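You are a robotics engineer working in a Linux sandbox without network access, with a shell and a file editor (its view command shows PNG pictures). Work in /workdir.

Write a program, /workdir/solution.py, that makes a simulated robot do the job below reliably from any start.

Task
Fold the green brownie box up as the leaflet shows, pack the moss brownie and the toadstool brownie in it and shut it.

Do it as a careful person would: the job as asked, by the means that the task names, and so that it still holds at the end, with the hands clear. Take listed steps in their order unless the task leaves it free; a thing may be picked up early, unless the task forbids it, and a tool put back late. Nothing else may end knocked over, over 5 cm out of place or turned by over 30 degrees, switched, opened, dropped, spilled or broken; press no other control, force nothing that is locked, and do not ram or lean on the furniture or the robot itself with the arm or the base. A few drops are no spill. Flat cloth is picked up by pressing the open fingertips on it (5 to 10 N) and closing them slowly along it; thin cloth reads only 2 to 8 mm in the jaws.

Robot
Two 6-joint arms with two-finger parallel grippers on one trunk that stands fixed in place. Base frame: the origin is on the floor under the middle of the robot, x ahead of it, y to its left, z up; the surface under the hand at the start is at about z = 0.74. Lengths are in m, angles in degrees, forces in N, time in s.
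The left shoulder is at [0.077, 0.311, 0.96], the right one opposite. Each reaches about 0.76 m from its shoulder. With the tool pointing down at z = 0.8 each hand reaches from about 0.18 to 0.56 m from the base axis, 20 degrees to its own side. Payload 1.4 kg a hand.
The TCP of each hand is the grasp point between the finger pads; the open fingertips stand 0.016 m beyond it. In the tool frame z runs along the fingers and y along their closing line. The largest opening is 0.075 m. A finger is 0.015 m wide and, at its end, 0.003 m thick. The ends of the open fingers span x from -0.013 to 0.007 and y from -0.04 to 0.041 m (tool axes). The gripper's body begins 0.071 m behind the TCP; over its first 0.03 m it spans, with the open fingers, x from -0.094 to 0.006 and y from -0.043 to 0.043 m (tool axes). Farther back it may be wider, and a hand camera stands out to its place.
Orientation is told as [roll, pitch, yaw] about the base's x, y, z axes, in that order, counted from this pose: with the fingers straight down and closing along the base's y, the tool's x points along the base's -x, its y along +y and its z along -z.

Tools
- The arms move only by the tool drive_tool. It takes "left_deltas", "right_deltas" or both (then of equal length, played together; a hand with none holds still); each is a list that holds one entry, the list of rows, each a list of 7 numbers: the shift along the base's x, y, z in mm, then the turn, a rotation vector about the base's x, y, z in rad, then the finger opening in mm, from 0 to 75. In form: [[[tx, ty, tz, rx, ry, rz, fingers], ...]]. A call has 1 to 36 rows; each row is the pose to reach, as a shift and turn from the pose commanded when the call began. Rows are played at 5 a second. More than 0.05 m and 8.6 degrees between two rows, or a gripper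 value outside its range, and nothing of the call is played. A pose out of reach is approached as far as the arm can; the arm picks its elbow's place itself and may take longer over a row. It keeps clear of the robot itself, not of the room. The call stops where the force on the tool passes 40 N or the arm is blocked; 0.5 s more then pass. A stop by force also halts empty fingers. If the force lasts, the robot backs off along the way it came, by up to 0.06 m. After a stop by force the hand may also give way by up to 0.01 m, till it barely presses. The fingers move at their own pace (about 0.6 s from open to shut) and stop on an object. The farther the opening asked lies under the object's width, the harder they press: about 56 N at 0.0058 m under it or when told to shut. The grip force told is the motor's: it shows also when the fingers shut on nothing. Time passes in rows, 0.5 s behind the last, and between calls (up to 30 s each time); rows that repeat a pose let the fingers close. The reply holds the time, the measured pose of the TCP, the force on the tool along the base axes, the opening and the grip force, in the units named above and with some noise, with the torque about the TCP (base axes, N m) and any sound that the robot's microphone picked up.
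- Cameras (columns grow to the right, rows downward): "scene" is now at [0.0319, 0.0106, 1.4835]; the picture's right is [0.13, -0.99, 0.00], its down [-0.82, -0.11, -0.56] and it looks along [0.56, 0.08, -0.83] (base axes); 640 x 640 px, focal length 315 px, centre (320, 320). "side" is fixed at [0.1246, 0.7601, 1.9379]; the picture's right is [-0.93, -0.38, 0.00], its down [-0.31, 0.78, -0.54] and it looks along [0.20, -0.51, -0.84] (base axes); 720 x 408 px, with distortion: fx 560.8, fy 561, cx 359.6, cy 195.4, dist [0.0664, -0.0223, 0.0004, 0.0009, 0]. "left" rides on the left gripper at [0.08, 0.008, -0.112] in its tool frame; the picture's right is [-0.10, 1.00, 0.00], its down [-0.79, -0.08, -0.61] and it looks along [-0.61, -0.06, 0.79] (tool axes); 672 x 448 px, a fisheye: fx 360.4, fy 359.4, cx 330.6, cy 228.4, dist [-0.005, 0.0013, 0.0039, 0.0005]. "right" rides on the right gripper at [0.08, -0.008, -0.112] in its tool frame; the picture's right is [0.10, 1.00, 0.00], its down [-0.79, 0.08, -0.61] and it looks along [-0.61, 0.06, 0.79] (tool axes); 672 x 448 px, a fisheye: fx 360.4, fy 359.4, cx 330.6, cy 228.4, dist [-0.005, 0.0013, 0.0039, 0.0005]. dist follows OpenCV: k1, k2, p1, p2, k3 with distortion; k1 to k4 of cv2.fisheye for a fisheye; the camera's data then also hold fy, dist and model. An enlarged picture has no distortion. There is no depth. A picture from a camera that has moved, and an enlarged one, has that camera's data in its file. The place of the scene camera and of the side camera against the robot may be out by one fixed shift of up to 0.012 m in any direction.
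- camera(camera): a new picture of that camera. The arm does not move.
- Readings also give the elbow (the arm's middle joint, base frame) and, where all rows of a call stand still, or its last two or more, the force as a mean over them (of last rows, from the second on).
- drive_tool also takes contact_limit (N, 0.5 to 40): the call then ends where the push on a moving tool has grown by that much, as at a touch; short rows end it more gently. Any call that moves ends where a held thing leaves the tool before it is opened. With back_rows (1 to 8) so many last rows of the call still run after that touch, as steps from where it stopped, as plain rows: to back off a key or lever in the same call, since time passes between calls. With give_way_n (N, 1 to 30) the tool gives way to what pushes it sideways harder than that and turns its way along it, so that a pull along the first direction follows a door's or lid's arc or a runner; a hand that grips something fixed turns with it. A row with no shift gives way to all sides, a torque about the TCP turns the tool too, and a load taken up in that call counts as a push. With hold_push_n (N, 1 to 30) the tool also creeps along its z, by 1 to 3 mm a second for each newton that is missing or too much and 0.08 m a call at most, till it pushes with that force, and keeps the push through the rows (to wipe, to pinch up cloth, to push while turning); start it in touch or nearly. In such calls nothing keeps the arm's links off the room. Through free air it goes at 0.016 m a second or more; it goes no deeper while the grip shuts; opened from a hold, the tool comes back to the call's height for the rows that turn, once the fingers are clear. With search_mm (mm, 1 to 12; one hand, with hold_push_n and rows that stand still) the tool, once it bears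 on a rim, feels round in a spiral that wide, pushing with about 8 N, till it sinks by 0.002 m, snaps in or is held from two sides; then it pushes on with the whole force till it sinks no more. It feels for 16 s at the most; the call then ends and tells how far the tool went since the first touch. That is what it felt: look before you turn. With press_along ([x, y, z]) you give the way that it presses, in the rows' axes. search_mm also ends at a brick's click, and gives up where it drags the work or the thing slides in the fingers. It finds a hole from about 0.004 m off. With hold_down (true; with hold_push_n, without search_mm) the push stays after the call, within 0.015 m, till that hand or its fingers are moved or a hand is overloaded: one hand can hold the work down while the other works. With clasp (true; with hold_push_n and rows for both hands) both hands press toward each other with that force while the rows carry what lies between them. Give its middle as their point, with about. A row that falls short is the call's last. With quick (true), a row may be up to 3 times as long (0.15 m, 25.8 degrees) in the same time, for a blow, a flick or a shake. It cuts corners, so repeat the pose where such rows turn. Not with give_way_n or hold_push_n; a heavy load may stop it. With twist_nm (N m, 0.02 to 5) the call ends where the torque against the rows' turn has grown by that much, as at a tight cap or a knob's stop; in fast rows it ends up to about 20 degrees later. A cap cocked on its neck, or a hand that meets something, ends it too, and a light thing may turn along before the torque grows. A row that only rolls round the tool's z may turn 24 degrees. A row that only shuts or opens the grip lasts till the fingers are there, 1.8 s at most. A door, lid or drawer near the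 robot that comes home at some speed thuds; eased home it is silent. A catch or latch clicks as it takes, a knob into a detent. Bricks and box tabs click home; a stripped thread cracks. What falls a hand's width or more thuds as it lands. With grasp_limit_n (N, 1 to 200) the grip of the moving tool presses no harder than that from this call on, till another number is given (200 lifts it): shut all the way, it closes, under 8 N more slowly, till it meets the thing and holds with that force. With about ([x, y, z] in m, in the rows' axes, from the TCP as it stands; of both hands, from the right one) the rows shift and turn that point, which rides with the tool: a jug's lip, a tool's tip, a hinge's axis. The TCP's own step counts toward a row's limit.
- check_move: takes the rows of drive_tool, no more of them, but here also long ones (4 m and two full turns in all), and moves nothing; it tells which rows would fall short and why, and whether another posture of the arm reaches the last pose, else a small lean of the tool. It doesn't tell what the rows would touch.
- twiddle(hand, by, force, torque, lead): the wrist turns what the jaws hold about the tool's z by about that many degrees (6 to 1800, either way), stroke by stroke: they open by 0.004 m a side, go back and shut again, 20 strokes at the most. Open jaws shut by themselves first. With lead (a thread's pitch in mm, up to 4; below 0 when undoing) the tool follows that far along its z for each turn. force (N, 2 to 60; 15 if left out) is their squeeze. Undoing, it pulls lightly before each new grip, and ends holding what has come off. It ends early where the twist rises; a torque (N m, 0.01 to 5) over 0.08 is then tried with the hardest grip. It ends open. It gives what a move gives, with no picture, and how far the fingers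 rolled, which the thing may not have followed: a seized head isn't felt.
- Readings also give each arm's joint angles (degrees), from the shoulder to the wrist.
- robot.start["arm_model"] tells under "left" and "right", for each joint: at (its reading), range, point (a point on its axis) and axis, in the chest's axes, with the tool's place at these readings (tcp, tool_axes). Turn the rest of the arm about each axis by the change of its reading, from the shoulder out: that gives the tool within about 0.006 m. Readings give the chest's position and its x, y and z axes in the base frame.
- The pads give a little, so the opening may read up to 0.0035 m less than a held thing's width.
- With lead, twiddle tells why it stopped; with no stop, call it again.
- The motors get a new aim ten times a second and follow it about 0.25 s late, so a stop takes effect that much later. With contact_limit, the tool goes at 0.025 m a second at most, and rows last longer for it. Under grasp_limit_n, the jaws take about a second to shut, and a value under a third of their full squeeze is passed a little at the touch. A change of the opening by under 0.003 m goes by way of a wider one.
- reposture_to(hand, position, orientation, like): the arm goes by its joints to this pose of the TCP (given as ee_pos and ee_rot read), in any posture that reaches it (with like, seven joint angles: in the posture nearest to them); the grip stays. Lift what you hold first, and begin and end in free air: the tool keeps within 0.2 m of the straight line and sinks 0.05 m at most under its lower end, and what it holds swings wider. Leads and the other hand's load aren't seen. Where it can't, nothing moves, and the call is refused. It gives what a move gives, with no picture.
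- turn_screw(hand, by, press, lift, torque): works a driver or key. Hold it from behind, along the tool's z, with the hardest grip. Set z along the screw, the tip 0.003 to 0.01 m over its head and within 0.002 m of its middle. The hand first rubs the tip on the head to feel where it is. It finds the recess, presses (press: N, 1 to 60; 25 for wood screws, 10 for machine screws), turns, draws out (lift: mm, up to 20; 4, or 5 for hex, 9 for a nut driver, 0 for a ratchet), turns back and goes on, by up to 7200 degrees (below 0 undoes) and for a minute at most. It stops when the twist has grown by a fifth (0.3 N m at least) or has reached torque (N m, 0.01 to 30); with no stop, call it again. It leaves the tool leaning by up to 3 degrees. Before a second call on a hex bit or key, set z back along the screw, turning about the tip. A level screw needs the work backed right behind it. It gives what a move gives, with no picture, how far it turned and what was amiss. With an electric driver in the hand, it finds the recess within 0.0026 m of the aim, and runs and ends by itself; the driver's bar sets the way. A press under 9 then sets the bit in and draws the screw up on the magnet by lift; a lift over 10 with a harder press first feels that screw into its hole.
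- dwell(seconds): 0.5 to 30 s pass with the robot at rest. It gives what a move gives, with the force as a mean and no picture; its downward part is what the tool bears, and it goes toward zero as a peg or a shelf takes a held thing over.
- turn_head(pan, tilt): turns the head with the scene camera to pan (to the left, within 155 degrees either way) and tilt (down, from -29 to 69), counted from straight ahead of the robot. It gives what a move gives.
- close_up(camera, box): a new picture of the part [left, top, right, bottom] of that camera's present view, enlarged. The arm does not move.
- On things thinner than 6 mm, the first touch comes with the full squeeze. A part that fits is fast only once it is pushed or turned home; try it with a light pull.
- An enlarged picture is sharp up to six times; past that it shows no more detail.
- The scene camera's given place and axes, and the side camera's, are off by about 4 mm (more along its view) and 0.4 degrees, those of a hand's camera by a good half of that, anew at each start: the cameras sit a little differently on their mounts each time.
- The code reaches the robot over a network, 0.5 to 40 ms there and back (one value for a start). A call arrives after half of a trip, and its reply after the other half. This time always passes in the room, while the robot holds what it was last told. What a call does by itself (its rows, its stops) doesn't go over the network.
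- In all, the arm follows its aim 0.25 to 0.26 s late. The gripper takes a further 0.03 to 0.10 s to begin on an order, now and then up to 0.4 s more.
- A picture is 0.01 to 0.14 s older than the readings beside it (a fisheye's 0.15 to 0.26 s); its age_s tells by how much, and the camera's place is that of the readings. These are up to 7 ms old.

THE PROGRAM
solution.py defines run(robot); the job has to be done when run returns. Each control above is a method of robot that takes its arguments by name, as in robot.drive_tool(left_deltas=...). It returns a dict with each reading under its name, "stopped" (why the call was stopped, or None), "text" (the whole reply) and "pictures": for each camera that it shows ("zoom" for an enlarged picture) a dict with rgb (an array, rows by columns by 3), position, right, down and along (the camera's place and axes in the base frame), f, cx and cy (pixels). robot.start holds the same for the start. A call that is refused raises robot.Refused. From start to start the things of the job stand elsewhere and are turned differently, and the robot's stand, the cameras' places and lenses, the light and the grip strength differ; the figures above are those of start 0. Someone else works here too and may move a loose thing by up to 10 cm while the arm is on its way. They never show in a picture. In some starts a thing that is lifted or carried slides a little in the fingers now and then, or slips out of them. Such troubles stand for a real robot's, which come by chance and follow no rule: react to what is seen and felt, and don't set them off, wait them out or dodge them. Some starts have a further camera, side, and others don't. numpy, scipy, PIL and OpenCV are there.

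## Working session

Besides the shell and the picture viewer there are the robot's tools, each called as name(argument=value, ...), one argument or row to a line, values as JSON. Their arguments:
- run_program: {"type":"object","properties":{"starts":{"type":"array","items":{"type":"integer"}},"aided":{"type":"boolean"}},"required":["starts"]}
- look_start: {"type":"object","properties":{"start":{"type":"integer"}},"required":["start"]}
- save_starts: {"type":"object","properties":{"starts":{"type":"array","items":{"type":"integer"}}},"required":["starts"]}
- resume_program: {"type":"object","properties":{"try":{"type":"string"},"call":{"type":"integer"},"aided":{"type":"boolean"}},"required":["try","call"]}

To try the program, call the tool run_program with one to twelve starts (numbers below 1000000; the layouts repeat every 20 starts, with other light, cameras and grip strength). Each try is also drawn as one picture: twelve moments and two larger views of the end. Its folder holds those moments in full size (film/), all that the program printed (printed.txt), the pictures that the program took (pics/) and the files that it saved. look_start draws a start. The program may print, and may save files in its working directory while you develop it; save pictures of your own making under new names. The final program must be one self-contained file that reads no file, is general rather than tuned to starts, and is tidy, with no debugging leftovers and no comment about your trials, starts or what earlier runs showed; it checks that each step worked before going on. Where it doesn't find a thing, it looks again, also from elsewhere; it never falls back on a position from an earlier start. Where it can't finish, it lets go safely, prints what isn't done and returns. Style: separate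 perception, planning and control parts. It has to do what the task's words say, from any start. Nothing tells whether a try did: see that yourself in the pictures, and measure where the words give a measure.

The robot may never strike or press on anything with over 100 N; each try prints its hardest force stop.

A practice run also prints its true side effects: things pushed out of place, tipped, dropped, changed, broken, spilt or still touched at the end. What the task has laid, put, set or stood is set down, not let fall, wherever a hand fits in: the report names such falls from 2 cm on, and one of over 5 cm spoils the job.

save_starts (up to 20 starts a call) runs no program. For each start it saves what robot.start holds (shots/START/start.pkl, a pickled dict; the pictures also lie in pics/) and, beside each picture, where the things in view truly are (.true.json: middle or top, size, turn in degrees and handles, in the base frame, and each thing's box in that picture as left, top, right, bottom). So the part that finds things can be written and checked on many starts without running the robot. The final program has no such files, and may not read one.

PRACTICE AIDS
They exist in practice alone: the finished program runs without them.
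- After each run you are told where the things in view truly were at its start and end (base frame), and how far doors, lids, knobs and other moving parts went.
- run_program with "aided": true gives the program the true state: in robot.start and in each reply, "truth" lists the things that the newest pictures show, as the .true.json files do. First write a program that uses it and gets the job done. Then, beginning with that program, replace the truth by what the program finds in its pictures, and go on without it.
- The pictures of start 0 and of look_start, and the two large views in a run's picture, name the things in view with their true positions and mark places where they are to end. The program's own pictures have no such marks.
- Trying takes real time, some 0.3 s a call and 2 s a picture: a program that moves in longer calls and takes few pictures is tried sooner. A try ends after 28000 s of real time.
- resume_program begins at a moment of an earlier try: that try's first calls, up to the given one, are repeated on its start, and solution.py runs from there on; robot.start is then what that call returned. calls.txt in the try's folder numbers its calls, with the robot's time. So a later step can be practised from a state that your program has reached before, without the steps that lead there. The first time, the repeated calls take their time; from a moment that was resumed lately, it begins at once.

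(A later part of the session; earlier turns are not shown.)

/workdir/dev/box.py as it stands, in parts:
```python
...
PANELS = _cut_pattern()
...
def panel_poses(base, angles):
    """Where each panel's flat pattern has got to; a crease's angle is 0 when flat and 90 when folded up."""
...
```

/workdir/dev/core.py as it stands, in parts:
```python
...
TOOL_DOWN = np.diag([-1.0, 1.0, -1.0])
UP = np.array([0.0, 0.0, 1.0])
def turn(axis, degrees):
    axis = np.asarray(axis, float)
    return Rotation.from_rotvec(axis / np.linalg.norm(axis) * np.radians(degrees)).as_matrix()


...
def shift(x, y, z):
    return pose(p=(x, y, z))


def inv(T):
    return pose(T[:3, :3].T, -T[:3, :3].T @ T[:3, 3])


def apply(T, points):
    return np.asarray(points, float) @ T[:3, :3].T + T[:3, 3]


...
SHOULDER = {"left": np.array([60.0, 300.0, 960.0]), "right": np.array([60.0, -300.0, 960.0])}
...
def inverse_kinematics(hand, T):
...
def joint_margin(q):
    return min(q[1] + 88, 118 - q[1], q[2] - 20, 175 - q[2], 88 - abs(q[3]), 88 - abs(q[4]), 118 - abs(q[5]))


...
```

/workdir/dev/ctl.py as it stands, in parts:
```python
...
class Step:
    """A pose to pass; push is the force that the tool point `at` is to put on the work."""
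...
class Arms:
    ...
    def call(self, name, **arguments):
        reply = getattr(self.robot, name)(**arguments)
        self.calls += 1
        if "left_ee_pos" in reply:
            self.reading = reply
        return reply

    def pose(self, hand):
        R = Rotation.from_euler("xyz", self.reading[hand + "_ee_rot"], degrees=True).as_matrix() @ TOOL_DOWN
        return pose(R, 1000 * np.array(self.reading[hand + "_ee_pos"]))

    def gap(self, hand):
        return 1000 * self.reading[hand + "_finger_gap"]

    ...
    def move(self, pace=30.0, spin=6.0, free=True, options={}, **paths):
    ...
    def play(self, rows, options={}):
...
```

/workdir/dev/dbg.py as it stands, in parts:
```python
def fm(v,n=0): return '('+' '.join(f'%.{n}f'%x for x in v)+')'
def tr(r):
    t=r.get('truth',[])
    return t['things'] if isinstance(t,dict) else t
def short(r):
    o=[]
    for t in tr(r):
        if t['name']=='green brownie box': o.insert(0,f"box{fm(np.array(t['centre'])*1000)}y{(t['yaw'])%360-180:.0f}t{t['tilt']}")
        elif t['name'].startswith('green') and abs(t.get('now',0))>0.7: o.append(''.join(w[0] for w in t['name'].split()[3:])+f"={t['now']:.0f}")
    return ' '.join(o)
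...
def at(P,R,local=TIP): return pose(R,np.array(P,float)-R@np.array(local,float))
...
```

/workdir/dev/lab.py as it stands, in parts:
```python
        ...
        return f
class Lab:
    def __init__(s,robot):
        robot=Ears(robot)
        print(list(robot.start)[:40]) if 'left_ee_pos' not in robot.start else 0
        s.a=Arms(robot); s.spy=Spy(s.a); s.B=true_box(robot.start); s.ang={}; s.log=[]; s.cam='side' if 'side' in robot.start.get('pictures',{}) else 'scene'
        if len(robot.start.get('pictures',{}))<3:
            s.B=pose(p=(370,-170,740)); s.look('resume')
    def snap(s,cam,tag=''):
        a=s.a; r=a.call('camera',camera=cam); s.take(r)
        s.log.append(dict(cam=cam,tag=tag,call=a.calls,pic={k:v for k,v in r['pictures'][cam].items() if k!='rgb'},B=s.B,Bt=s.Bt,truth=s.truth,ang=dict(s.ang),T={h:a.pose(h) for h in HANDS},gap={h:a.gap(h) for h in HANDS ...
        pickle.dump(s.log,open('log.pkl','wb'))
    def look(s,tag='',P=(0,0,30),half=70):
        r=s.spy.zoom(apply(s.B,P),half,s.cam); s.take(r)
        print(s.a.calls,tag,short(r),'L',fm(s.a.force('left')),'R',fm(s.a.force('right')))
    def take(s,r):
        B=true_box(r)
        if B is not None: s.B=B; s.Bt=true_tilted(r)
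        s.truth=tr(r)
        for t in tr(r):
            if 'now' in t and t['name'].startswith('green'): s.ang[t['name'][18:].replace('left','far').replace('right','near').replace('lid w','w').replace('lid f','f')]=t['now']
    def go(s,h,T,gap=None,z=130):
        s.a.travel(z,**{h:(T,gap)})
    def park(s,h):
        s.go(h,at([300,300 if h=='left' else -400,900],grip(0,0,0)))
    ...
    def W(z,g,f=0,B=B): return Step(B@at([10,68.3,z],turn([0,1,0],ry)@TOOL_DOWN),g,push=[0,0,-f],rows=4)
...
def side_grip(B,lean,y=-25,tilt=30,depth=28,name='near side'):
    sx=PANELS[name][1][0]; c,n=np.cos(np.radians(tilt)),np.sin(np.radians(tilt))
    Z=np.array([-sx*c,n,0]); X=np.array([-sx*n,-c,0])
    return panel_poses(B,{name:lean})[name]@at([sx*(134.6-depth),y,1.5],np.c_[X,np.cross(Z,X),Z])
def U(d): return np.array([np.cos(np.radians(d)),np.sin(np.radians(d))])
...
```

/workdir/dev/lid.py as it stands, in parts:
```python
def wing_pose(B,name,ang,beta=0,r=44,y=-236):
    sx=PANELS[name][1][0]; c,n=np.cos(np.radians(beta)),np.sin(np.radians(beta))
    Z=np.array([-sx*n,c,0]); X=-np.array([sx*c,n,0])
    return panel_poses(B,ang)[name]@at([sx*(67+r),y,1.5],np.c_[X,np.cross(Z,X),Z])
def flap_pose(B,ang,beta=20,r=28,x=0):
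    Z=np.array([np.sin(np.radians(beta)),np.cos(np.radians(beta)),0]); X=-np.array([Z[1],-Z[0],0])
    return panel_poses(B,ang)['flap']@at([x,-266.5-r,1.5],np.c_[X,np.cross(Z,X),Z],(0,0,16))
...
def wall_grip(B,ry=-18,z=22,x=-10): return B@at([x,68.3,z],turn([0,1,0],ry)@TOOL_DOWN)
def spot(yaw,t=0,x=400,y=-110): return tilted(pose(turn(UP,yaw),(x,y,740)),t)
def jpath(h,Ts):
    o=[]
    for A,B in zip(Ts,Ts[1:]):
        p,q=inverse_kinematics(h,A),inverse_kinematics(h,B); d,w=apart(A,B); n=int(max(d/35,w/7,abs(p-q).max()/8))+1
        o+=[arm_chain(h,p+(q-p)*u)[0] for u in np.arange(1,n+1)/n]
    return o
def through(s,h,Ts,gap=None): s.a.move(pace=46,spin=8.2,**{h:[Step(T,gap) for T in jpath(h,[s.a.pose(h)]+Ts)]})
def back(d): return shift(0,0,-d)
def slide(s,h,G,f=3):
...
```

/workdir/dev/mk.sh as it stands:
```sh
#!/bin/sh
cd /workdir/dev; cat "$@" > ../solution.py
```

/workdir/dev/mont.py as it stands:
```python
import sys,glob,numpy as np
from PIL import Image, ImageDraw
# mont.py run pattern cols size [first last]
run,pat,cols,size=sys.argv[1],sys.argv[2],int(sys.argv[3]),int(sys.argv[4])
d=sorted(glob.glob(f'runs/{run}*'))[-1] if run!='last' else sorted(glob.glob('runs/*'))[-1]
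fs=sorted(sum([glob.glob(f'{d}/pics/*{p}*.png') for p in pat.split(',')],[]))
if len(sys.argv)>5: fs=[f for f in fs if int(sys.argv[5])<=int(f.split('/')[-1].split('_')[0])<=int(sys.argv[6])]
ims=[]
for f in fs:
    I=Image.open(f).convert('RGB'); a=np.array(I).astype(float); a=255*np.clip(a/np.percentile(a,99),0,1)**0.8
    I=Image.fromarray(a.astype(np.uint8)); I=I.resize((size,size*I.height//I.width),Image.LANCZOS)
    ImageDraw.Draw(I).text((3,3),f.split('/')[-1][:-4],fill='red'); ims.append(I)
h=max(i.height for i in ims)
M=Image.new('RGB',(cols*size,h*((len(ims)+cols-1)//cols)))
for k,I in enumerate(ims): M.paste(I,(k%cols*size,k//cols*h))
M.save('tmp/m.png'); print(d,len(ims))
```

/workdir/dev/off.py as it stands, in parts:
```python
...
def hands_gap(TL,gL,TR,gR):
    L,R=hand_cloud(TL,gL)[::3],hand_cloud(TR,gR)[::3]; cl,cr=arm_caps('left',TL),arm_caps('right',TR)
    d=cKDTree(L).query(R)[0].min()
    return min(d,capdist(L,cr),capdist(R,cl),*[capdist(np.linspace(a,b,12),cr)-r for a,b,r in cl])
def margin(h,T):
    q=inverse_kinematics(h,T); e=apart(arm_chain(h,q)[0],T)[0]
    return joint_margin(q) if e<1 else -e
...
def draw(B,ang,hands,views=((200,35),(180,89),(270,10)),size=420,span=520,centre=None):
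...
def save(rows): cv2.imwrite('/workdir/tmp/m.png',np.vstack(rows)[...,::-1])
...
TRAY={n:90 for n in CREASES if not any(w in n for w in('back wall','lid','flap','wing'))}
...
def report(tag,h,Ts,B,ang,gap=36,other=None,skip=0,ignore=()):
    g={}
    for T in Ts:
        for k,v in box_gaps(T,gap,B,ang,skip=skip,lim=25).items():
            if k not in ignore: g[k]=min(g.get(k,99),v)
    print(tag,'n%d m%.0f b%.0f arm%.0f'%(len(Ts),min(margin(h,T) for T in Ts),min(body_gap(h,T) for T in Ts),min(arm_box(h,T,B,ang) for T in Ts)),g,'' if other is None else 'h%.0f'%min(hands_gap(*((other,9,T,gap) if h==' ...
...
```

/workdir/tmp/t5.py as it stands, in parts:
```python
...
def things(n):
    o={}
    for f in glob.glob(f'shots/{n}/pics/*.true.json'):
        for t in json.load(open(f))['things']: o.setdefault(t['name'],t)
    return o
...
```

resume_program(
  try="043_start13",
  call=291,
  aided=true,
)

```text
start 13: the program crashed; ended at 510 s after 44 calls; force stops 0; side effects: bake box front is still touched; bake box inner is still touched; picture: runs/045_start13/film.png
truly, at the start (base frame, m): green brownie box middle [0.447, -0.144, 0.741], turned 179.0 degrees; moss brownie middle [0.452, 0.139, 0.758], turned -88.0 degrees; green brownie box inside top [0.447, -0.145, 0.743], turned 179.0 degrees; toadstool brownie middle [0.572, 0.142, 0.758], turned -88.0 degrees; green brownie box right side middle [0.344, -0.141, 0.741], turned to -0.0 degrees (shut 90.0, open 0.0); green brownie box right back ear middle [0.342, -0.239, 0.741], turned to 0.0 degrees (shut 90.0, open 0.0); green brownie box back wall middle [0.445, -0.247, 0.741], turned to -0.0 degrees (shut 90.0, open 0.0); cottage door middle [0.458, 0.422, 0.775],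 turned -90.0 degrees; wafer ridge roll middle [0.348, 0.37, 0.76], turned 0.0 degrees; green brownie box right front ear middle [0.347, -0.043, 0.741], turned to -0.0 degrees (shut 90.0, open 0.0); marble wafer board middle [0.348, 0.37, 0.748], turned -90.0 degrees; green brownie box right lid wing middle [0.352, -0.346, 0.741], turned to 0.0 degrees (shut 90.0, open 0.0); forked fir half middle [0.508, 0.412, 0.788], turned -90.0 degrees; green brownie box front wall middle [0.45, -0.04, 0.741], turned to -0.0 degrees (shut 90.0, open 0.0); green brownie box lid middle [0.442, -0.345, 0.741], turned to -0.0 degrees (shut 90.0, open 0.0); green brownie box left side middle [0.55, -0.146, 0.741], turned to -0.0 degrees (shut 90.0, open 0.0)
truly, at the end (base frame, m): green brownie box middle [0.403, -0.102, 0.767], turned 145.0 degrees; moss brownie middle [0.452, 0.139, 0.758], turned -88.0 degrees; green brownie box inside top [0.402, -0.103, 0.769], turned 145.0 degrees; toadstool brownie middle [0.572, 0.142, 0.758], turned -88.0 degrees; green brownie box front wall middle [0.448, -0.038, 0.771], turned to 89.7 degrees (shut 90.0, open 0.0); green brownie box inner wall middle [0.445, -0.043, 0.774], turned to 97.1 degrees (shut 90.0, open 0.0); green brownie box right front ear middle [0.412, -0.017, 0.772], turned to 89.6 degrees (shut 90.0, open 0.0); green brownie box wall top middle [0.453, -0.032, 0.802], turned to 83.3 degrees (shut 90.0, open 0.0); green brownie box left front ear middle [0.481, -0.065, 0.772], turned to 89.6 degrees (shut 90.0, open 0.0); green brownie box right side middle [0.351, -0.052, 0.796], turned to 90.2 degrees (shut 90.0, open 0.0); green brownie box left side middle [0.468, -0.135, 0.796], turned to 88.9 degrees (shut 90.0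, open 0.0); green brownie box lid flap middle [0.294, -0.256, 0.978], turned to -7.4 degrees (shut 90.0, open 0.0); green brownie box right back ear middle [0.338, -0.121, 0.82], turned to 89.1 degrees (shut 90.0, open 0.0); green brownie box left lid wing middle [0.388, -0.237, 0.917], turned to 92.9 degrees (shut 90.0, open 0.0); green brownie box left back ear middle [0.407, -0.17, 0.821], turned to 88.8 degrees (shut 90.0, open 0.0); green brownie box lid middle [0.324, -0.213, 0.901], turned to 0.4 degrees (shut 90.0, open 0.0)
truly, parts that move: green brownie box right side turns from 90 (shut) to 0 (open) degrees: -0 at the start, -0 to 90.3 on the way, 90.2 at the end; green brownie box right back ear turns from 90 (shut) to 0 (open) degrees: 0 at the start, 0 to 89.1 on the way, 89.1 at the end; green brownie box back wall turns from 90 (shut) to 0 (open) degrees: -0 at the start, -1.6 to 79.9 on the way, 36.7 at the end; green brownie box right front ear turns from 90 (shut) to 0 (open) degrees: -0 at the start, -0 to 89.6 on the way, 89.6 at the end; green brownie box right lid wing turns from 90 (shut) to 0 (open) degrees: 0 at the start, 0 to 1.2 on the way, 1.2 at the end; green brownie box front wall turns from 90 (shut) to 0 (open) degrees: -0 at the start, -0 to 89.7 on the way, 89.7 at the end; green brownie box lid turns from 90 (shut) to 0 (open) degrees: -0 at the start, -0.3 to 9.3 on the way, 0.4 at the end; green brownie box left side turns from 90 (shut) to 0 (open) degrees: -0 at the start, -0 to 88.9 on the way, 88.9 at the end
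2 resume box(379 -213 742)y-5t0 rlw=1 rbe=89 lbe=88 rs=90 L (6 -1 1) R (-3 2 -1)
7 slid(-3 2 0) box(411 -114 744)y-5t2 rs=90 rbe=89 rfe=90 lbe=88 iw=97 wt=82 fw=90 ls=89 rlw=1 L (4 -1 1) R (-5 -4 5)
11 slid box(411 -113 742)y-5t0 rlw=1 rbe=89 L (6 -1 1) R (1 -1 -4)
16 wall 8.8 box(410 -110 742)y-7t0 fw=90 iw=98 rfe=90 wt=83 rs=90 ls=89 rbe=89 lbe=88 rlw=1 L (1 -2 3) R (1 -1 -3)
19 tilted box(414 -92 794)y-33t47 fw=90 iw=98 rfe=90 wt=83 lfe=90 rs=90 ls=89 rbe=89 lbe=88 L (-11 1 7) R (-0 1 -4)
22 before far wing box(414 -91 793)y-34t47 fw=90 iw=98 rfe=90 wt=83 lfe=90 rs=90 ls=89 rbe=89 lbe=88 L (-11 1 7) R (-0 1 -4)
28 grasped 1.6 box(413 -90 793)y-34t47 fw=90 iw=98 rfe=90 wt=83 lfe=90 rs=90 ls=89 rbe=89 lbe=88 L (-9 2 6) R (-1 -1 3)
30 raised box(400 -107 742)y-34t1 fw=90 iw=98 rfe=90 wt=83 llw=18 rs=90 ls=89 l=8 rbe=89 bw=80 lbe=89 L (-7 8 8) R (-7 -3 1)
34 100 box(400 -107 742)y-35t0 fw=90 iw=97 rfe=90 wt=83 llw=98 lfe=90 rs=90 l=9 ls=89 rbe=89 lbe=89 L (-3 2 8) R (6 1 2)
38 157 box(401 -107 741)y-34t0 fw=90 iw=97 rfe=90 wt=83 lf=-18 llw=156 l=8 rs=90 ls=89 rlw=1 rbe=89 lbe=89 L (-2 2 9) R (3 2 2)
43 off box(403 -102 766)y-35t21 fw=90 iw=97 rfe=90 wt=83 lfe=90 rs=90 lf=-7 llw=93 ls=89 rbe=89 lbe=89 L (-4 2 8) R (-0 2 -3)
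Traceback (most recent call last):
  File "solution.py", line 515, in run
    N=wing_pose(s.Bt,'near wing',s.ang,8); through(s,'right',[F@back(90),N@back(90),N@back(70)],50)
                                           ~~~~~~~^^^^^^^^^^^^^^^^^^^^^^^^^^^^^^^^^^^^^^^^^^^^^^^^^
  File "solution.py", line 481, in through
    def through(s,h,Ts,gap=None): s.a.move(pace=46,spin=8.2,**{h:[Step(T,gap) for T in jpath(h,[s.a.pose(h)]+Ts)]})
                                  ~~~~~~~~^^^^^^^^^^^^^^^^^^^^^^^^^^^^^^^^^^^^^^^^^^^^^^^^^^^^^^^^^^^^^^^^^^^^^^^^^
  File "solution.py", line 241, in move
    reply = self.play({h: rows for h, (rows, _) in planned.items()}, options)
  File "solution.py", line 286, in play
    raise Blocked(cut)
<run_path>.Blocked: right hand out of reach, approached as far as the arm can: row 8 (row 8: joint 4 at its end (1 is at the shoulder); short by 0.008 m and 4.0 degrees)
```

```bash
cd /workdir; python3 dev/mont.py last right,left,zoom 5 320 345 999; tail -30 runs/045_start13/calls.txt | tr '\n' ';'
```

```text
runs/045_start13 16
306 464.8 s drive_tool;307 464.8 s close_up;308 467.4 s drive_tool;309 471.2 s drive_tool;310 471.3 s close_up;311 471.3 s camera;312 471.4 s camera;313 471.4 s close_up;314 472.4 s drive_tool;315 472.4 s camera;316 473.5 s drive_tool;317 474.9 s drive_tool;318 474.9 s camera;319 474.9 s close_up;320 478.9 s drive_tool;321 479.0 s close_up;322 479.0 s camera;323 483.6 s dwell;324 487.1 s drive_tool;325 487.1 s close_up;326 489.9 s drive_tool;327 489.9 s camera;328 502.5 s dwell;329 502.5 s close_up;330 505.5 s drive_tool;331 506.6 s drive_tool;332 507.6 s drive_tool;333 507.6 s camera;334 507.6 s close_up;335 509.8 s drive_tool;
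```

View /workdir/tmp/m.png

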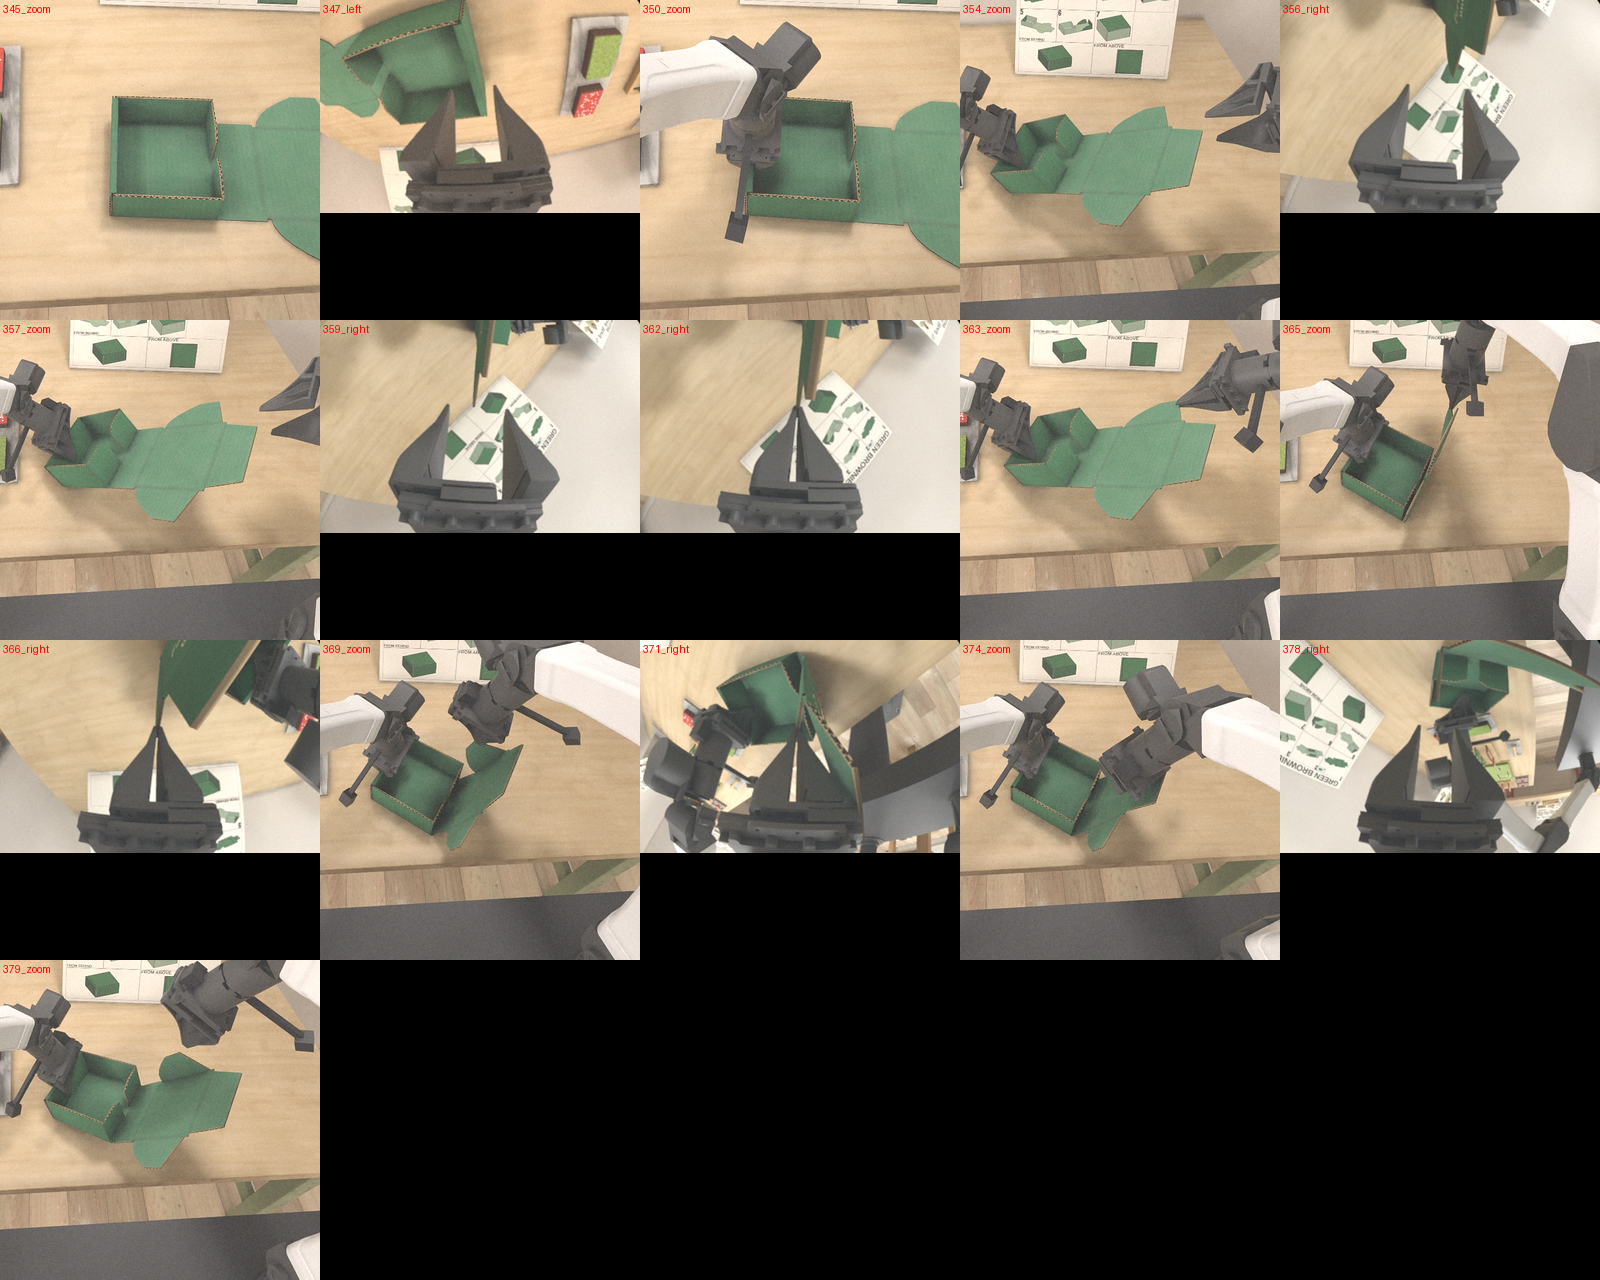

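```bash
cd /workdir
cd dev; python3 - <<'E'
s=open('lab.py').read()
s=s.replace("""    def go(s,h,T,gap=None,z=130):""","""        seen={t['name'][18:].replace('left','far').replace('right','near').replace('lid w','w').replace('lid f','f'):np.array(t['centre'])*1000 for t in tr(r) if 'now' in t and t['name'].startswith('green')}
        lid=[n for n in ('lid','flap','near wing','far wing') if n in seen]
        if lid and 'back wall' not in seen:
            mid=lambda n:[*(np.min(PANELS[n][3],0)+np.max(PANELS[n][3],0))/2,1.5]
            s.ang['back wall']=min(np.arange(-10,100,.5),key=lambda b:sum(np.linalg.norm(apply(panel_poses(s.Bt,{**s.ang,'back wall':b})[n],mid(n))-seen[n]) for n in lid))
    def go(s,h,T,gap=None,z=130):""")
s=s.replace("print(s.a.calls,tag,short(r),'L'","print(s.a.calls,tag,s.brief(r),'L'")
s=s.replace("    def take(s,r):","""    def brief(s,r):
        if not s.lidonly: return short(r)
        return short(r).split()[:3] and ' '.join(short(r).split()[:3])+' '+' '.join('%s=%.0f'%(k,s.ang.get(n,0)) for k,n in (('bw','back wall'),('l','lid'),('f','flap'),('nw','near wing'),('fw','far wing')))
    def take(s,r):""")
s=s.replace("class Lab:\n","class Lab:\n    lidonly=False\n")
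open('lab.py','w').write(s)
E
cat >> lid.py <<'E'
def jaws(B,y,z,elev,way,gap,x=0,ry=0):
    """upper fingertip at (y,z); tool points toward way*y and down by elev; camera toward -x"""
    R=turn([1,0,0],way*(90-elev))@turn([0,1,0],ry)@TOOL_DOWN
    return B@at([x,y,z],R,[0,way*gap/2,16])
def lid_point(bw,l,s=40,off=4.5): return np.array([-71.5,1.5])+63.2*U(180-bw)+s*U(180-bw-l)+off*U(270-bw-l)
RAISE=[(42,0,20,30,22),(42,0,20,30,4.5),(60,8,25,36,4.5),(80,18,30,46,4.5),(90,30,35,52,4),(90,45,41,52,3),(90,59,45,52,2)]
def lid_pusher(B,bw,l,elev,gap,off): return jaws(B,*lid_point(bw,l,40,off),elev,1,gap,25,-10)
def flap_pusher(B,y,z): return jaws(B,y,z,22,-1,50,-15,-10)
def brownie_grip(C,tilt,off=10):
    """C: frame at the brownie's bottom centre, +y toward the camera side"""
    return C@at([0,off,8],turn([1,0,0],-tilt)@turn(UP,-90)@TOOL_DOWN)
E
cat > /tmp/chk.py <<'E'
import sys; sys.path.insert(0,'/workdir/dev')
from off import *
B=spot(-3); A={**TRAY,'near wing':93,'far wing':93,'flap':60}
rows=[]
FEN=flap_pusher(B,56,82)
for q in RAISE:
    a={**A,'back wall':q[0],'lid':q[1]}; report(str(q),'right',[lid_pusher(B,*q)],B,a,q[3],FEN)
    report('   fence','left',[FEN],B,a,50)
R=lid_pusher(B,*RAISE[-1]); rows.append(draw(B,a,{'left':(FEN,50),'right':(R,52)},views=((180,0),(200,40),(180,89))))
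for y,z in ((105,82),(105,150),(66,150),(66,118)): report('L %d %d'%(y,z),'left',[flap_pusher(B,y,z)],B,a,50,R)
a={**a,'lid':72,'flap':110}; report('L in','left',[flap_pusher(B,54,76)],B,a,50,R)
rows.append(draw(B,a,{'left':(flap_pusher(B,54,76),50),'right':(R,52)},views=((180,0),(200,40),(180,89))))
a={**A,'back wall':45}
for x in (-29,29):
  for t in (8,20,35): report('place %d %d'%(x,t),'left',[brownie_grip(B@shift(x,-6,5),t)],B,a,54)
save(rows)
E
python3 /tmp/chk.py
```

```text
(42, 0, 20, 30, 22) n1 m20 b104 arm91 {'lid': 18, 'table': 23} h227
   fence n1 m38 b89 arm144 {'front wall': 3, 'wall top': 18, 'inner wall': 10, 'near front ear': 6, 'far front ear': 20} 
(42, 0, 20, 30, 4.5) n1 m19 b105 arm78 {'lid': 0, 'flap': 10, 'far wing': 9} h215
   fence n1 m38 b89 arm144 {'front wall': 3, 'wall top': 18, 'inner wall': 10, 'near front ear': 6, 'far front ear': 20} 
(60, 8, 25, 36, 4.5) n1 m23 b106 arm108 {'lid': 1, 'far wing': 24} h189
   fence n1 m38 b89 arm144 {'front wall': 3, 'wall top': 18, 'inner wall': 10, 'near front ear': 6, 'far front ear': 20} 
(80, 18, 30, 46, 4.5) n1 m28 b108 arm152 {'back wall': 22, 'lid': 3} h152
   fence n1 m38 b89 arm144 {'front wall': 3, 'wall top': 18, 'inner wall': 10, 'near front ear': 6, 'far front ear': 20} 
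(90, 30, 35, 52, 4) n1 m34 b110 arm156 {'back wall': 13, 'lid': 4, 'far back ear': 16} h126
   fence n1 m38 b89 arm144 {'front wall': 3, 'wall top': 18, 'inner wall': 10, 'near front ear': 6, 'far front ear': 20} 
(90, 45, 41, 52, 3) n1 m40 b110 arm149 {'back wall': 7, 'lid': 3, 'far back ear': 11} h115
   fence n1 m38 b89 arm132 {'front wall': 3, 'wall top': 18, 'inner wall': 10, 'near front ear': 6, 'far front ear': 20} 
(90, 59, 45, 52, 2) n1 m45 b111 arm141 {'back wall': 2, 'lid': 1, 'far back ear': 5} h107
   fence n1 m38 b89 arm118 {'front wall': 3, 'wall top': 18, 'inner wall': 10, 'flap': -1, 'near front ear': 6, 'far front ear': 20} 
L 105 82 n1 m32 b92 arm165 {} h160
L 105 150 n1 m32 b92 arm183 {} h177
L 66 150 n1 m36 b90 arm149 {'flap': 0} h144
L 66 118 n1 m36 b90 arm136 {'front wall': 12, 'wall top': 12, 'inner wall': 19, 'lid': 24, 'flap': -1, 'near front ear': 18} h130
L in n1 m38 b89 arm140 {'base': 24, 'front wall': 1, 'wall top': 13, 'inner wall': 8, 'lid': 20, 'flap': 0, 'near front ear': 4, 'far front ear': 19} h110
place -29 8 n1 m23 b156 arm95 {'base': 12, 'near side': -1, 'near back ear': 18, 'far back ear': 23, 'table': 15} 
place -29 20 n1 m49 b157 arm104 {'base': 8, 'near side': -1, 'table': 11} 
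place -29 35 n1 m64 b159 arm85 {'base': 9, 'front wall': 18, 'wall top': 13, 'inner wall': 13, 'near side': -1, 'near front ear': 17, 'far front ear': 20, 'table': 11} 
place 29 8 n1 m-22 b158 arm111 {'base': 12, 'near back ear': 23, 'far side': -1, 'far back ear': 18, 'table': 15} 
place 29 20 n1 m23 b203 arm104 {'base': 8, 'far side': -1, 'table': 11} 
place 29 35 n1 m50 b217 arm85 {'base': 8, 'front wall': 18, 'wall top': 13, 'inner wall': 13, 'near front ear': 20, 'far side': -1, 'far front ear': 17, 'table': 11} 
```

View /workdir/tmp/m.png

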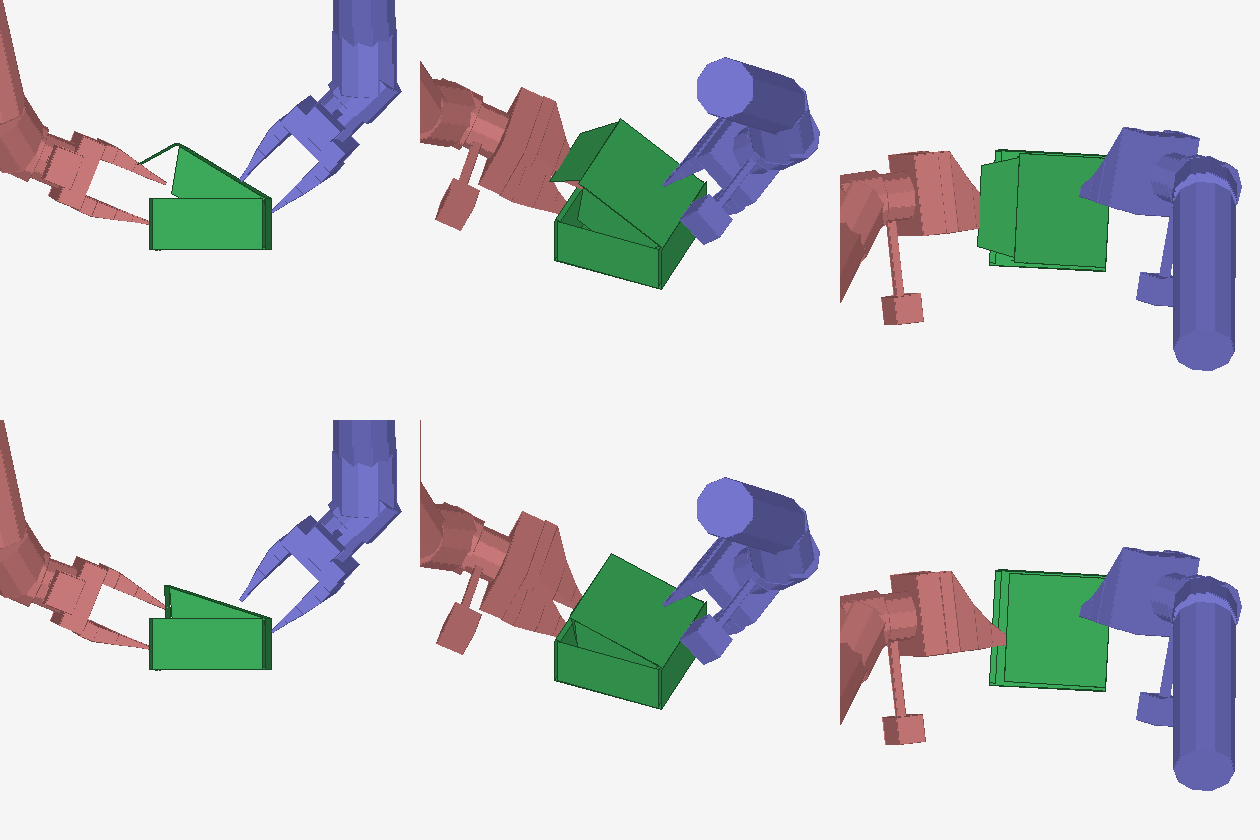

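```bash
cd /workdir/dev; cat >> lid.py <<'E'
LP=((0,-130,100),110)
def take(s,W,tag):
    a=s.a; s.snap('right','before '+tag); s.look('before '+tag,*LP)
    a.move(right=[Step(W()@back(40))]); s.snap('right','before '+tag)
    a.move(right=[Step(W())],pace=15); a.play({'right':[(a.aim['right'],0)]*2},dict(grasp_limit_n=200)); s.snap('right','grasped '+tag); s.look('grasped %.1f'%a.gap('right'),*LP)
def between(seq,step=6): return np.vstack([np.linspace(p,r,int(np.abs(np.subtract(r,p)).max()/step)+2)[1:] for p,r in zip(seq,seq[1:])])
def lidwork(s,Y=-35):
    a=s.a; s.lidonly=True
    s.go('left',wall_grip(s.B,z=78),36,110); s.snap('left','over wall'); a.move(left=[Step(wall_grip(s.B))]); 
    a.play({'left':[(a.aim['left'],0)]*3},dict(grasp_limit_n=25)); s.look('wall %.1f'%a.gap('left'))
    L=inv(s.B)@a.pose('left'); H=lambda y,t,f=4:Step(spot(y,t)@L,push=[0,0,-f])
    through(s,'right',[wing_pose(spot(Y,45),'far wing',{'back wall':-4,'lid':-2},-3)@back(75)],50)
    a.move(left=[H(-5,0),H(-5,20),H(-12,35),H(-25,45),H(Y,45)],spin=5,free=False); s.snap('scene')
    take(s,lambda:wing_pose(s.Bt,'far wing',s.ang,-3),'far wing')
    def both(seq,name='far wing',beta=-3):
        q=between(seq)
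        a.move(left=[H(Y,t) for t,*_ in q],right=[Step(wing_pose(spot(Y,t),name,{'back wall':b,'lid':l,name:d},beta)) for t,b,l,d in q],spin=9,pace=45,free=False)
    both([(45,-4,0,0),(0,60,4,10),(0,90,14,10)]); a.call('dwell',seconds=6); s.look('raised',*LP); s.snap('right','raised')
    both([(0,90,14,10),(0,68,4,80),(0,68,4,157)]); s.snap('right','twisted'); a.call('dwell',seconds=12); s.look('157',*LP)
    both([(0,68,4,157),(15,48,2,92)]); a.play({'right':[(a.aim['right'],30)]*2}); F=a.pose('right'); a.move(right=[Step(F@back(50))]); s.snap('right','off'); s.look('off',*LP)
    N=wing_pose(s.Bt,'near wing',s.ang,8); through(s,'right',[F@back(85),N@back(85),N@back(70)],50)
    take(s,lambda:wing_pose(s.Bt,'near wing',s.ang,8),'near wing'); b,l=s.ang['back wall'],s.ang['lid']
    both([(15,b,l,0),(15,b,l,157)],'near wing',8); s.snap('right','twisted'); a.call('dwell',seconds=12); s.look('157',*LP)
    both([(15,b,l,157),(15,b,l,92)],'near wing',8); a.play({'right':[(a.aim['right'],30)]*2}); F=a.pose('right'); a.move(right=[Step(F@back(50))]); s.snap('right','off'); s.look('off',*LP)
    a.move(right=[Step(F@back(85))]); a.move(left=[H(Y,0),H(-3,0)],spin=5,free=False); s.look('turned',*LP); s.snap('scene')
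    through(s,'right',[flap_pose(s.B,s.ang)@back(70)],60)
    take(s,lambda:flap_pose(s.B,s.ang),'flap'); B=s.B.copy(); b,l=s.ang['back wall'],s.ang['lid']
    def fold(seq): a.move(right=[Step(flap_pose(B,{'back wall':b,'lid':l,'flap':f})) for b,l,f in between(seq)],spin=8,free=False)
    fold([(b,l,0),(40,0,100)]); s.snap('right','folded'); a.call('dwell',seconds=6); s.look('folded',*LP)
    fold([(40,0,100),(b,l,56)]); a.play({'right':[(a.aim['right'],30)]*2}); a.move(right=[Step(a.pose('right')@back(50))]); s.snap('right','off'); s.look('off',*LP)
    a.move(left=[Step(a.pose('left'),rows=3)],free=False); a.play({'left':[(a.aim['left'],30)]*2}); a.move(left=[Step(wall_grip(s.B,z=85))])
def pack(s):
    a=s.a; things={t['name']:t for t in tr(a.call('camera',camera='scene'))}
    for name,x,lean in (('moss brownie',-27,-3),('toadstool brownie',30,6)):
        t=things[name]; c=np.array(t['centre'])*1000-[0,0,10]; C=pose(turn(UP,t['yaw']),c)
        if C[:3,1]@(SHOULDER['left']-c)<0: C=C@pose(turn(UP,180))
        tilt=next(t for t in range(14,50,2) if all(joint_margin(inverse_kinematics('left',shift(0,0,z)@brownie_grip(C,t)))>8 for z in (0,80)))
        G=brownie_grip(C,tilt); s.go('left',shift(0,0,35)@G,72,110); s.snap('left','over '+name)
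        a.move(left=[Step(shift(0,0,12)@G)]); a.move(left=[Step(G)]); a.play({'left':[(a.aim['left'],0)]*3},dict(grasp_limit_n=12)); print(name,tilt,'gap %.1f'%a.gap('left'))
        P=lambda z:brownie_grip(s.B@shift(x,-6,z)@pose(turn([0,1,0],-lean)),tilt)
        s.go('left',P(80),None,95); s.snap('left','carry'); a.move(left=[Step(P(30))]); s.snap('left','lower'); a.move(left=[Step(P(12))]); a.move(left=[Step(P(4),rows=2)],free=False)
        g=a.gap('left'); a.play({'left':[(a.aim['left'],g+8)]*2}); a.move(left=[Step(P(85))]); s.snap('left','placed'); s.look('placed')
        print([fm(apply(inv(s.B),np.array(t['centre'])*1000)) for t in s.truth if t['name'].endswith('brownie')])
def close(s):
    a=s.a; B=s.B.copy(); b=s.ang['back wall']+s.ang['lid']/3; fence=lambda y,z=35:jaws(B,y,z,25,-1,0,-15,-10)
    s.go('left',fence(90),0,110); s.snap('left','fence'); a.move(left=[Step(fence(74))])
    P=lid_pusher(B,b,0,20,30,22); through(s,'right',[shift(0,0,110)@B@shift(0,-130,0)@inv(B)@P,B@shift(0,-90,0)@inv(B)@P,P],30); s.snap('right','behind'); s.look('behind',*LP)
    for q in RAISE[2:]:
        a.move(right=[Step(lid_pusher(B,*q),q[3],push=2*B[:3,:3]@[0,*-U(270-q[0]-q[1])],rows=5)],free=False); s.look('push %d %d'%q[:2],(0,0,60),75)
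    s.snap('right','pushed'); B=s.B.copy()
    a.move(left=[Step(fence(115)),Step(flap_pusher(B,115,150),50)]); s.snap('left','front'); s.look('front',(0,0,60),75)
    a.move(left=[Step(flap_pusher(B,66,150))]); s.snap('left','front')
    for y,z,f in ((66,118,1),(60,108,4),(54,100,7),(54,88,7),(54,74,7)):
        a.move(left=[Step(flap_pusher(B,y,z),push=f*B[:3,:3]@[0,-1,-.2],rows=3)],free=False); s.look('flap %d %d %s'%(y,z,fm(apply(inv(s.B)@a.pose('left'),[0,-25,16]))),(0,0,60),75); s.snap('left','flap')
    a.move(left=[Step(flap_pusher(B,95,76),rows=4)],free=False); s.look('let go',(0,0,60),75)
    top=lambda z:jaws(s.B,40,z,60,-1,0,0,-15)
    a.move(left=[Step(flap_pusher(B,95,150),0),Step(top(125))]); s.snap('left','over lid')
    a.move(left=[Step(top(85),rows=5)],free=False); s.look('press',(0,0,60),75)
    a.move(left=[Step(top(66),rows=5),Step(top(66),push=[0,0,-14],rows=5)],free=False); s.look('press',(0,0,60),75)
    a.move(right=[Step(a.pose('right')@back(60))],free=False); a.call('dwell',seconds=15); s.look('held',(0,0,60),75)
    a.move(left=[Step(top(66),rows=3),Step(top(120),rows=5)],free=False); s.look('free',(0,0,60),75)
    s.park('left'); s.park('right'); a.call('dwell',seconds=10); s.look('end',(0,0,60),60)
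E
cat > e21.py <<'E'
def run(robot):
    s=Lab(robot); a=s.a
    P=lambda dp:side_grip(s.B,90,-25,20,dp,'near side')
    s.go('right',P(-15),30,110); a.move(right=[Step(P(25))]); a.play({'right':[(a.aim['right'],0)]*2},dict(grasp_limit_n=200))
    slide(s,'right',spot(-5)); a.play({'right':[(a.aim['right'],24)]*2}); a.move(right=[Step(P(-45))])
    s.park('right'); s.look('slid')
    lidwork(s); pack(s); close(s)
E
cat > /tmp/chk.py <<'E'
import sys; sys.path.insert(0,'/workdir/dev')
from off import *
B=spot(-3); a={**TRAY,'near wing':93,'far wing':93,'flap':58,'back wall':47,'lid':2}
F=flap_pose(B,{**a,'flap':56})@back(50); P=lid_pusher(B,47,0,20,30,22)
report('behind','right',jpath('right',[F,shift(0,0,110)@B@shift(0,-130,0)@inv(B)@P,B@shift(0,-90,0)@inv(B)@P,P]),B,a,30)
for x,lean in ((-27,-3),(30,6)):
  for t in (14,25,35):
    Ts=[brownie_grip(B@shift(x,-6,z)@pose(turn([0,1,0],-lean)),t) for z in (4,40,85)]; report('place %d %d'%(x,t),'left',Ts,B,a,54,F)
report('top','left',[jaws(B,40,z,60,-1,0,0,-15) for z in (125,66)],B,{**a,'back wall':90,'lid':90,'flap':90},0,lid_pusher(B,*RAISE[-1]))
Y=-35; a={**TRAY,'back wall':47,'lid':2,'far wing':94}; B=spot(Y,15); F=wing_pose(B,'far wing',a,-3); N=wing_pose(B,'near wing',a,8)
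report('far>near','right',jpath('right',[F@back(50),F@back(85),N@back(85),N@back(70),N]),B,a)
report('raise','right',[wing_pose(spot(Y),'far wing',{'back wall':90,'lid':14,'far wing':10},-3)],spot(Y),{**TRAY,'back wall':90,'lid':14,'far wing':10},3,wall_grip(spot(Y)))
a['near wing']=92; N=wing_pose(B,'near wing',a,8)
report('near>flap','right',jpath('right',[N@back(50),N@back(85),flap_pose(spot(-3),a)@back(70)]),spot(-3),a)
E
python3 /tmp/chk.py; ./mk.sh core.py box.py ctl.py dbg.py lab.py lid.py e21.py; cd ..; python3 -c "import solution"
```

```text
behind n22 m-25 b69 arm101 {'flap': -1, 'lid': 20} 
place -27 14 n3 m18 b156 arm107 {'base': 7, 'near side': 3, 'table': 9} h75
place -27 25 n3 m38 b166 arm97 {'base': 7, 'wall top': 24, 'inner wall': 24, 'near side': 2, 'table': 10} h100
place -27 35 n3 m54 b168 arm85 {'base': 6, 'front wall': 16, 'wall top': 11, 'inner wall': 11, 'near side': 1, 'near front ear': 17, 'far front ear': 16, 'table': 9} h118
place 30 14 n3 m4 b155 arm109 {'base': 7, 'near back ear': 24, 'far side': 3, 'table': 10} h80
place 30 25 n3 m37 b202 arm97 {'base': 6, 'wall top': 23, 'inner wall': 23, 'far side': 2, 'table': 9} h105
place 30 35 n3 m53 b203 arm85 {'base': 5, 'front wall': 15, 'wall top': 9, 'inner wall': 9, 'near front ear': 15, 'far side': 1, 'far front ear': 18, 'table': 8} h123
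top n2 m63 b88 arm140 {'front wall': 19, 'wall top': 14, 'inner wall': 14, 'lid': -1, 'flap': 11, 'near front ear': 25} h105
far>near n19 m17 b36 arm118 {'flap': 25, 'near wing': 16} 
raise n1 m-8 b87 arm98 {'far wing': 0} h46
near>flap n12 m13 b72 arm174 {} 
```

```bash
cat > /tmp/chk.py <<'E'
import sys; sys.path.insert(0,'/workdir/dev')
from off import *
B=spot(-3); a={**TRAY,'near wing':93,'far wing':93,'flap':58,'back wall':47,'lid':2}
F=flap_pose(B,{**a,'flap':56})@back(50); P=lid_pusher(B,47,0,20,30,22)
print(fm(inverse_kinematics('right',F)),fm(inverse_kinematics('right',P)))
for y,z,e in ((-250,220,70),(-250,190,50),(-250,130,40),(-230,90,30),(-260,200,60)):
    V=jaws(B,y,z,e,1,30,25,-10); print(y,z,e,fm(inverse_kinematics('right',V)))
report('behind','right',jpath('right',[F,jaws(B,-250,215,70,1,30,25,-10),jaws(B,-240,100,35,1,30,25,-10),P]),B,a,30)
for Y in (-35,-30):
 for l in (4,8,12):
  for d in (0,30,60):
    T=wing_pose(spot(Y),'far wing',{'back wall':90,'lid':l,'far wing':d},-3); print(Y,l,d,'m%.0f'%margin('right',T),'h%.0f'%hands_gap(wall_grip(spot(Y)),9,T,3))
E
cd /workdir/dev; python3 /tmp/chk.py
```

```text
(11 2 105 57 -19 -9) (-23 58 92 54 68 29)
-250 220 70 (-21 24 79 73 22 16)
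-250 190 50 (-28 34 79 75 40 25)
-250 130 40 (-31 45 82 71 48 31)
-230 90 30 (-31 54 82 70 57 36)
-260 200 60 (-26 30 79 74 31 21)
behind n15 m16 b93 arm101 {'flap': 11, 'lid': 20} 
-35 4 0 m12 h72
-35 4 30 m9 h84
-35 4 60 m9 h59
-35 8 0 m6 h58
-35 8 30 m2 h77
-35 8 60 m1 h54
-35 12 0 m-1 h43
-35 12 30 m-7 h70
-35 12 60 m-9 h49
-30 4 0 m10 h73
-30 4 30 m7 h84
-30 4 60 m7 h59
-30 8 0 m4 h59
-30 8 30 m-0 h77
-30 8 60 m-0 h54
-30 12 0 m-3 h44
-30 12 30 m-13 h70
-30 12 60 m-16 h49
```

```bash
cd /workdir/dev; python3 - <<'E'
s=open('lid.py').read()
s=s.replace("(0,90,14,10)","(0,101,-11,10)")
s=s.replace("[shift(0,0,110)@B@shift(0,-130,0)@inv(B)@P,B@shift(0,-90,0)@inv(B)@P,P]","[jaws(B,-260,220,70,1,30,25,-10),jaws(B,-250,100,35,1,30,25,-10),P]")
s=s.replace("range(14,50,2)","range(18,50,2)")
open('lid.py','w').write(s)
E
./mk.sh core.py box.py ctl.py dbg.py lab.py lid.py e21.py; cd ..; python3 -c "import solution"
```

```text
(no output)
```

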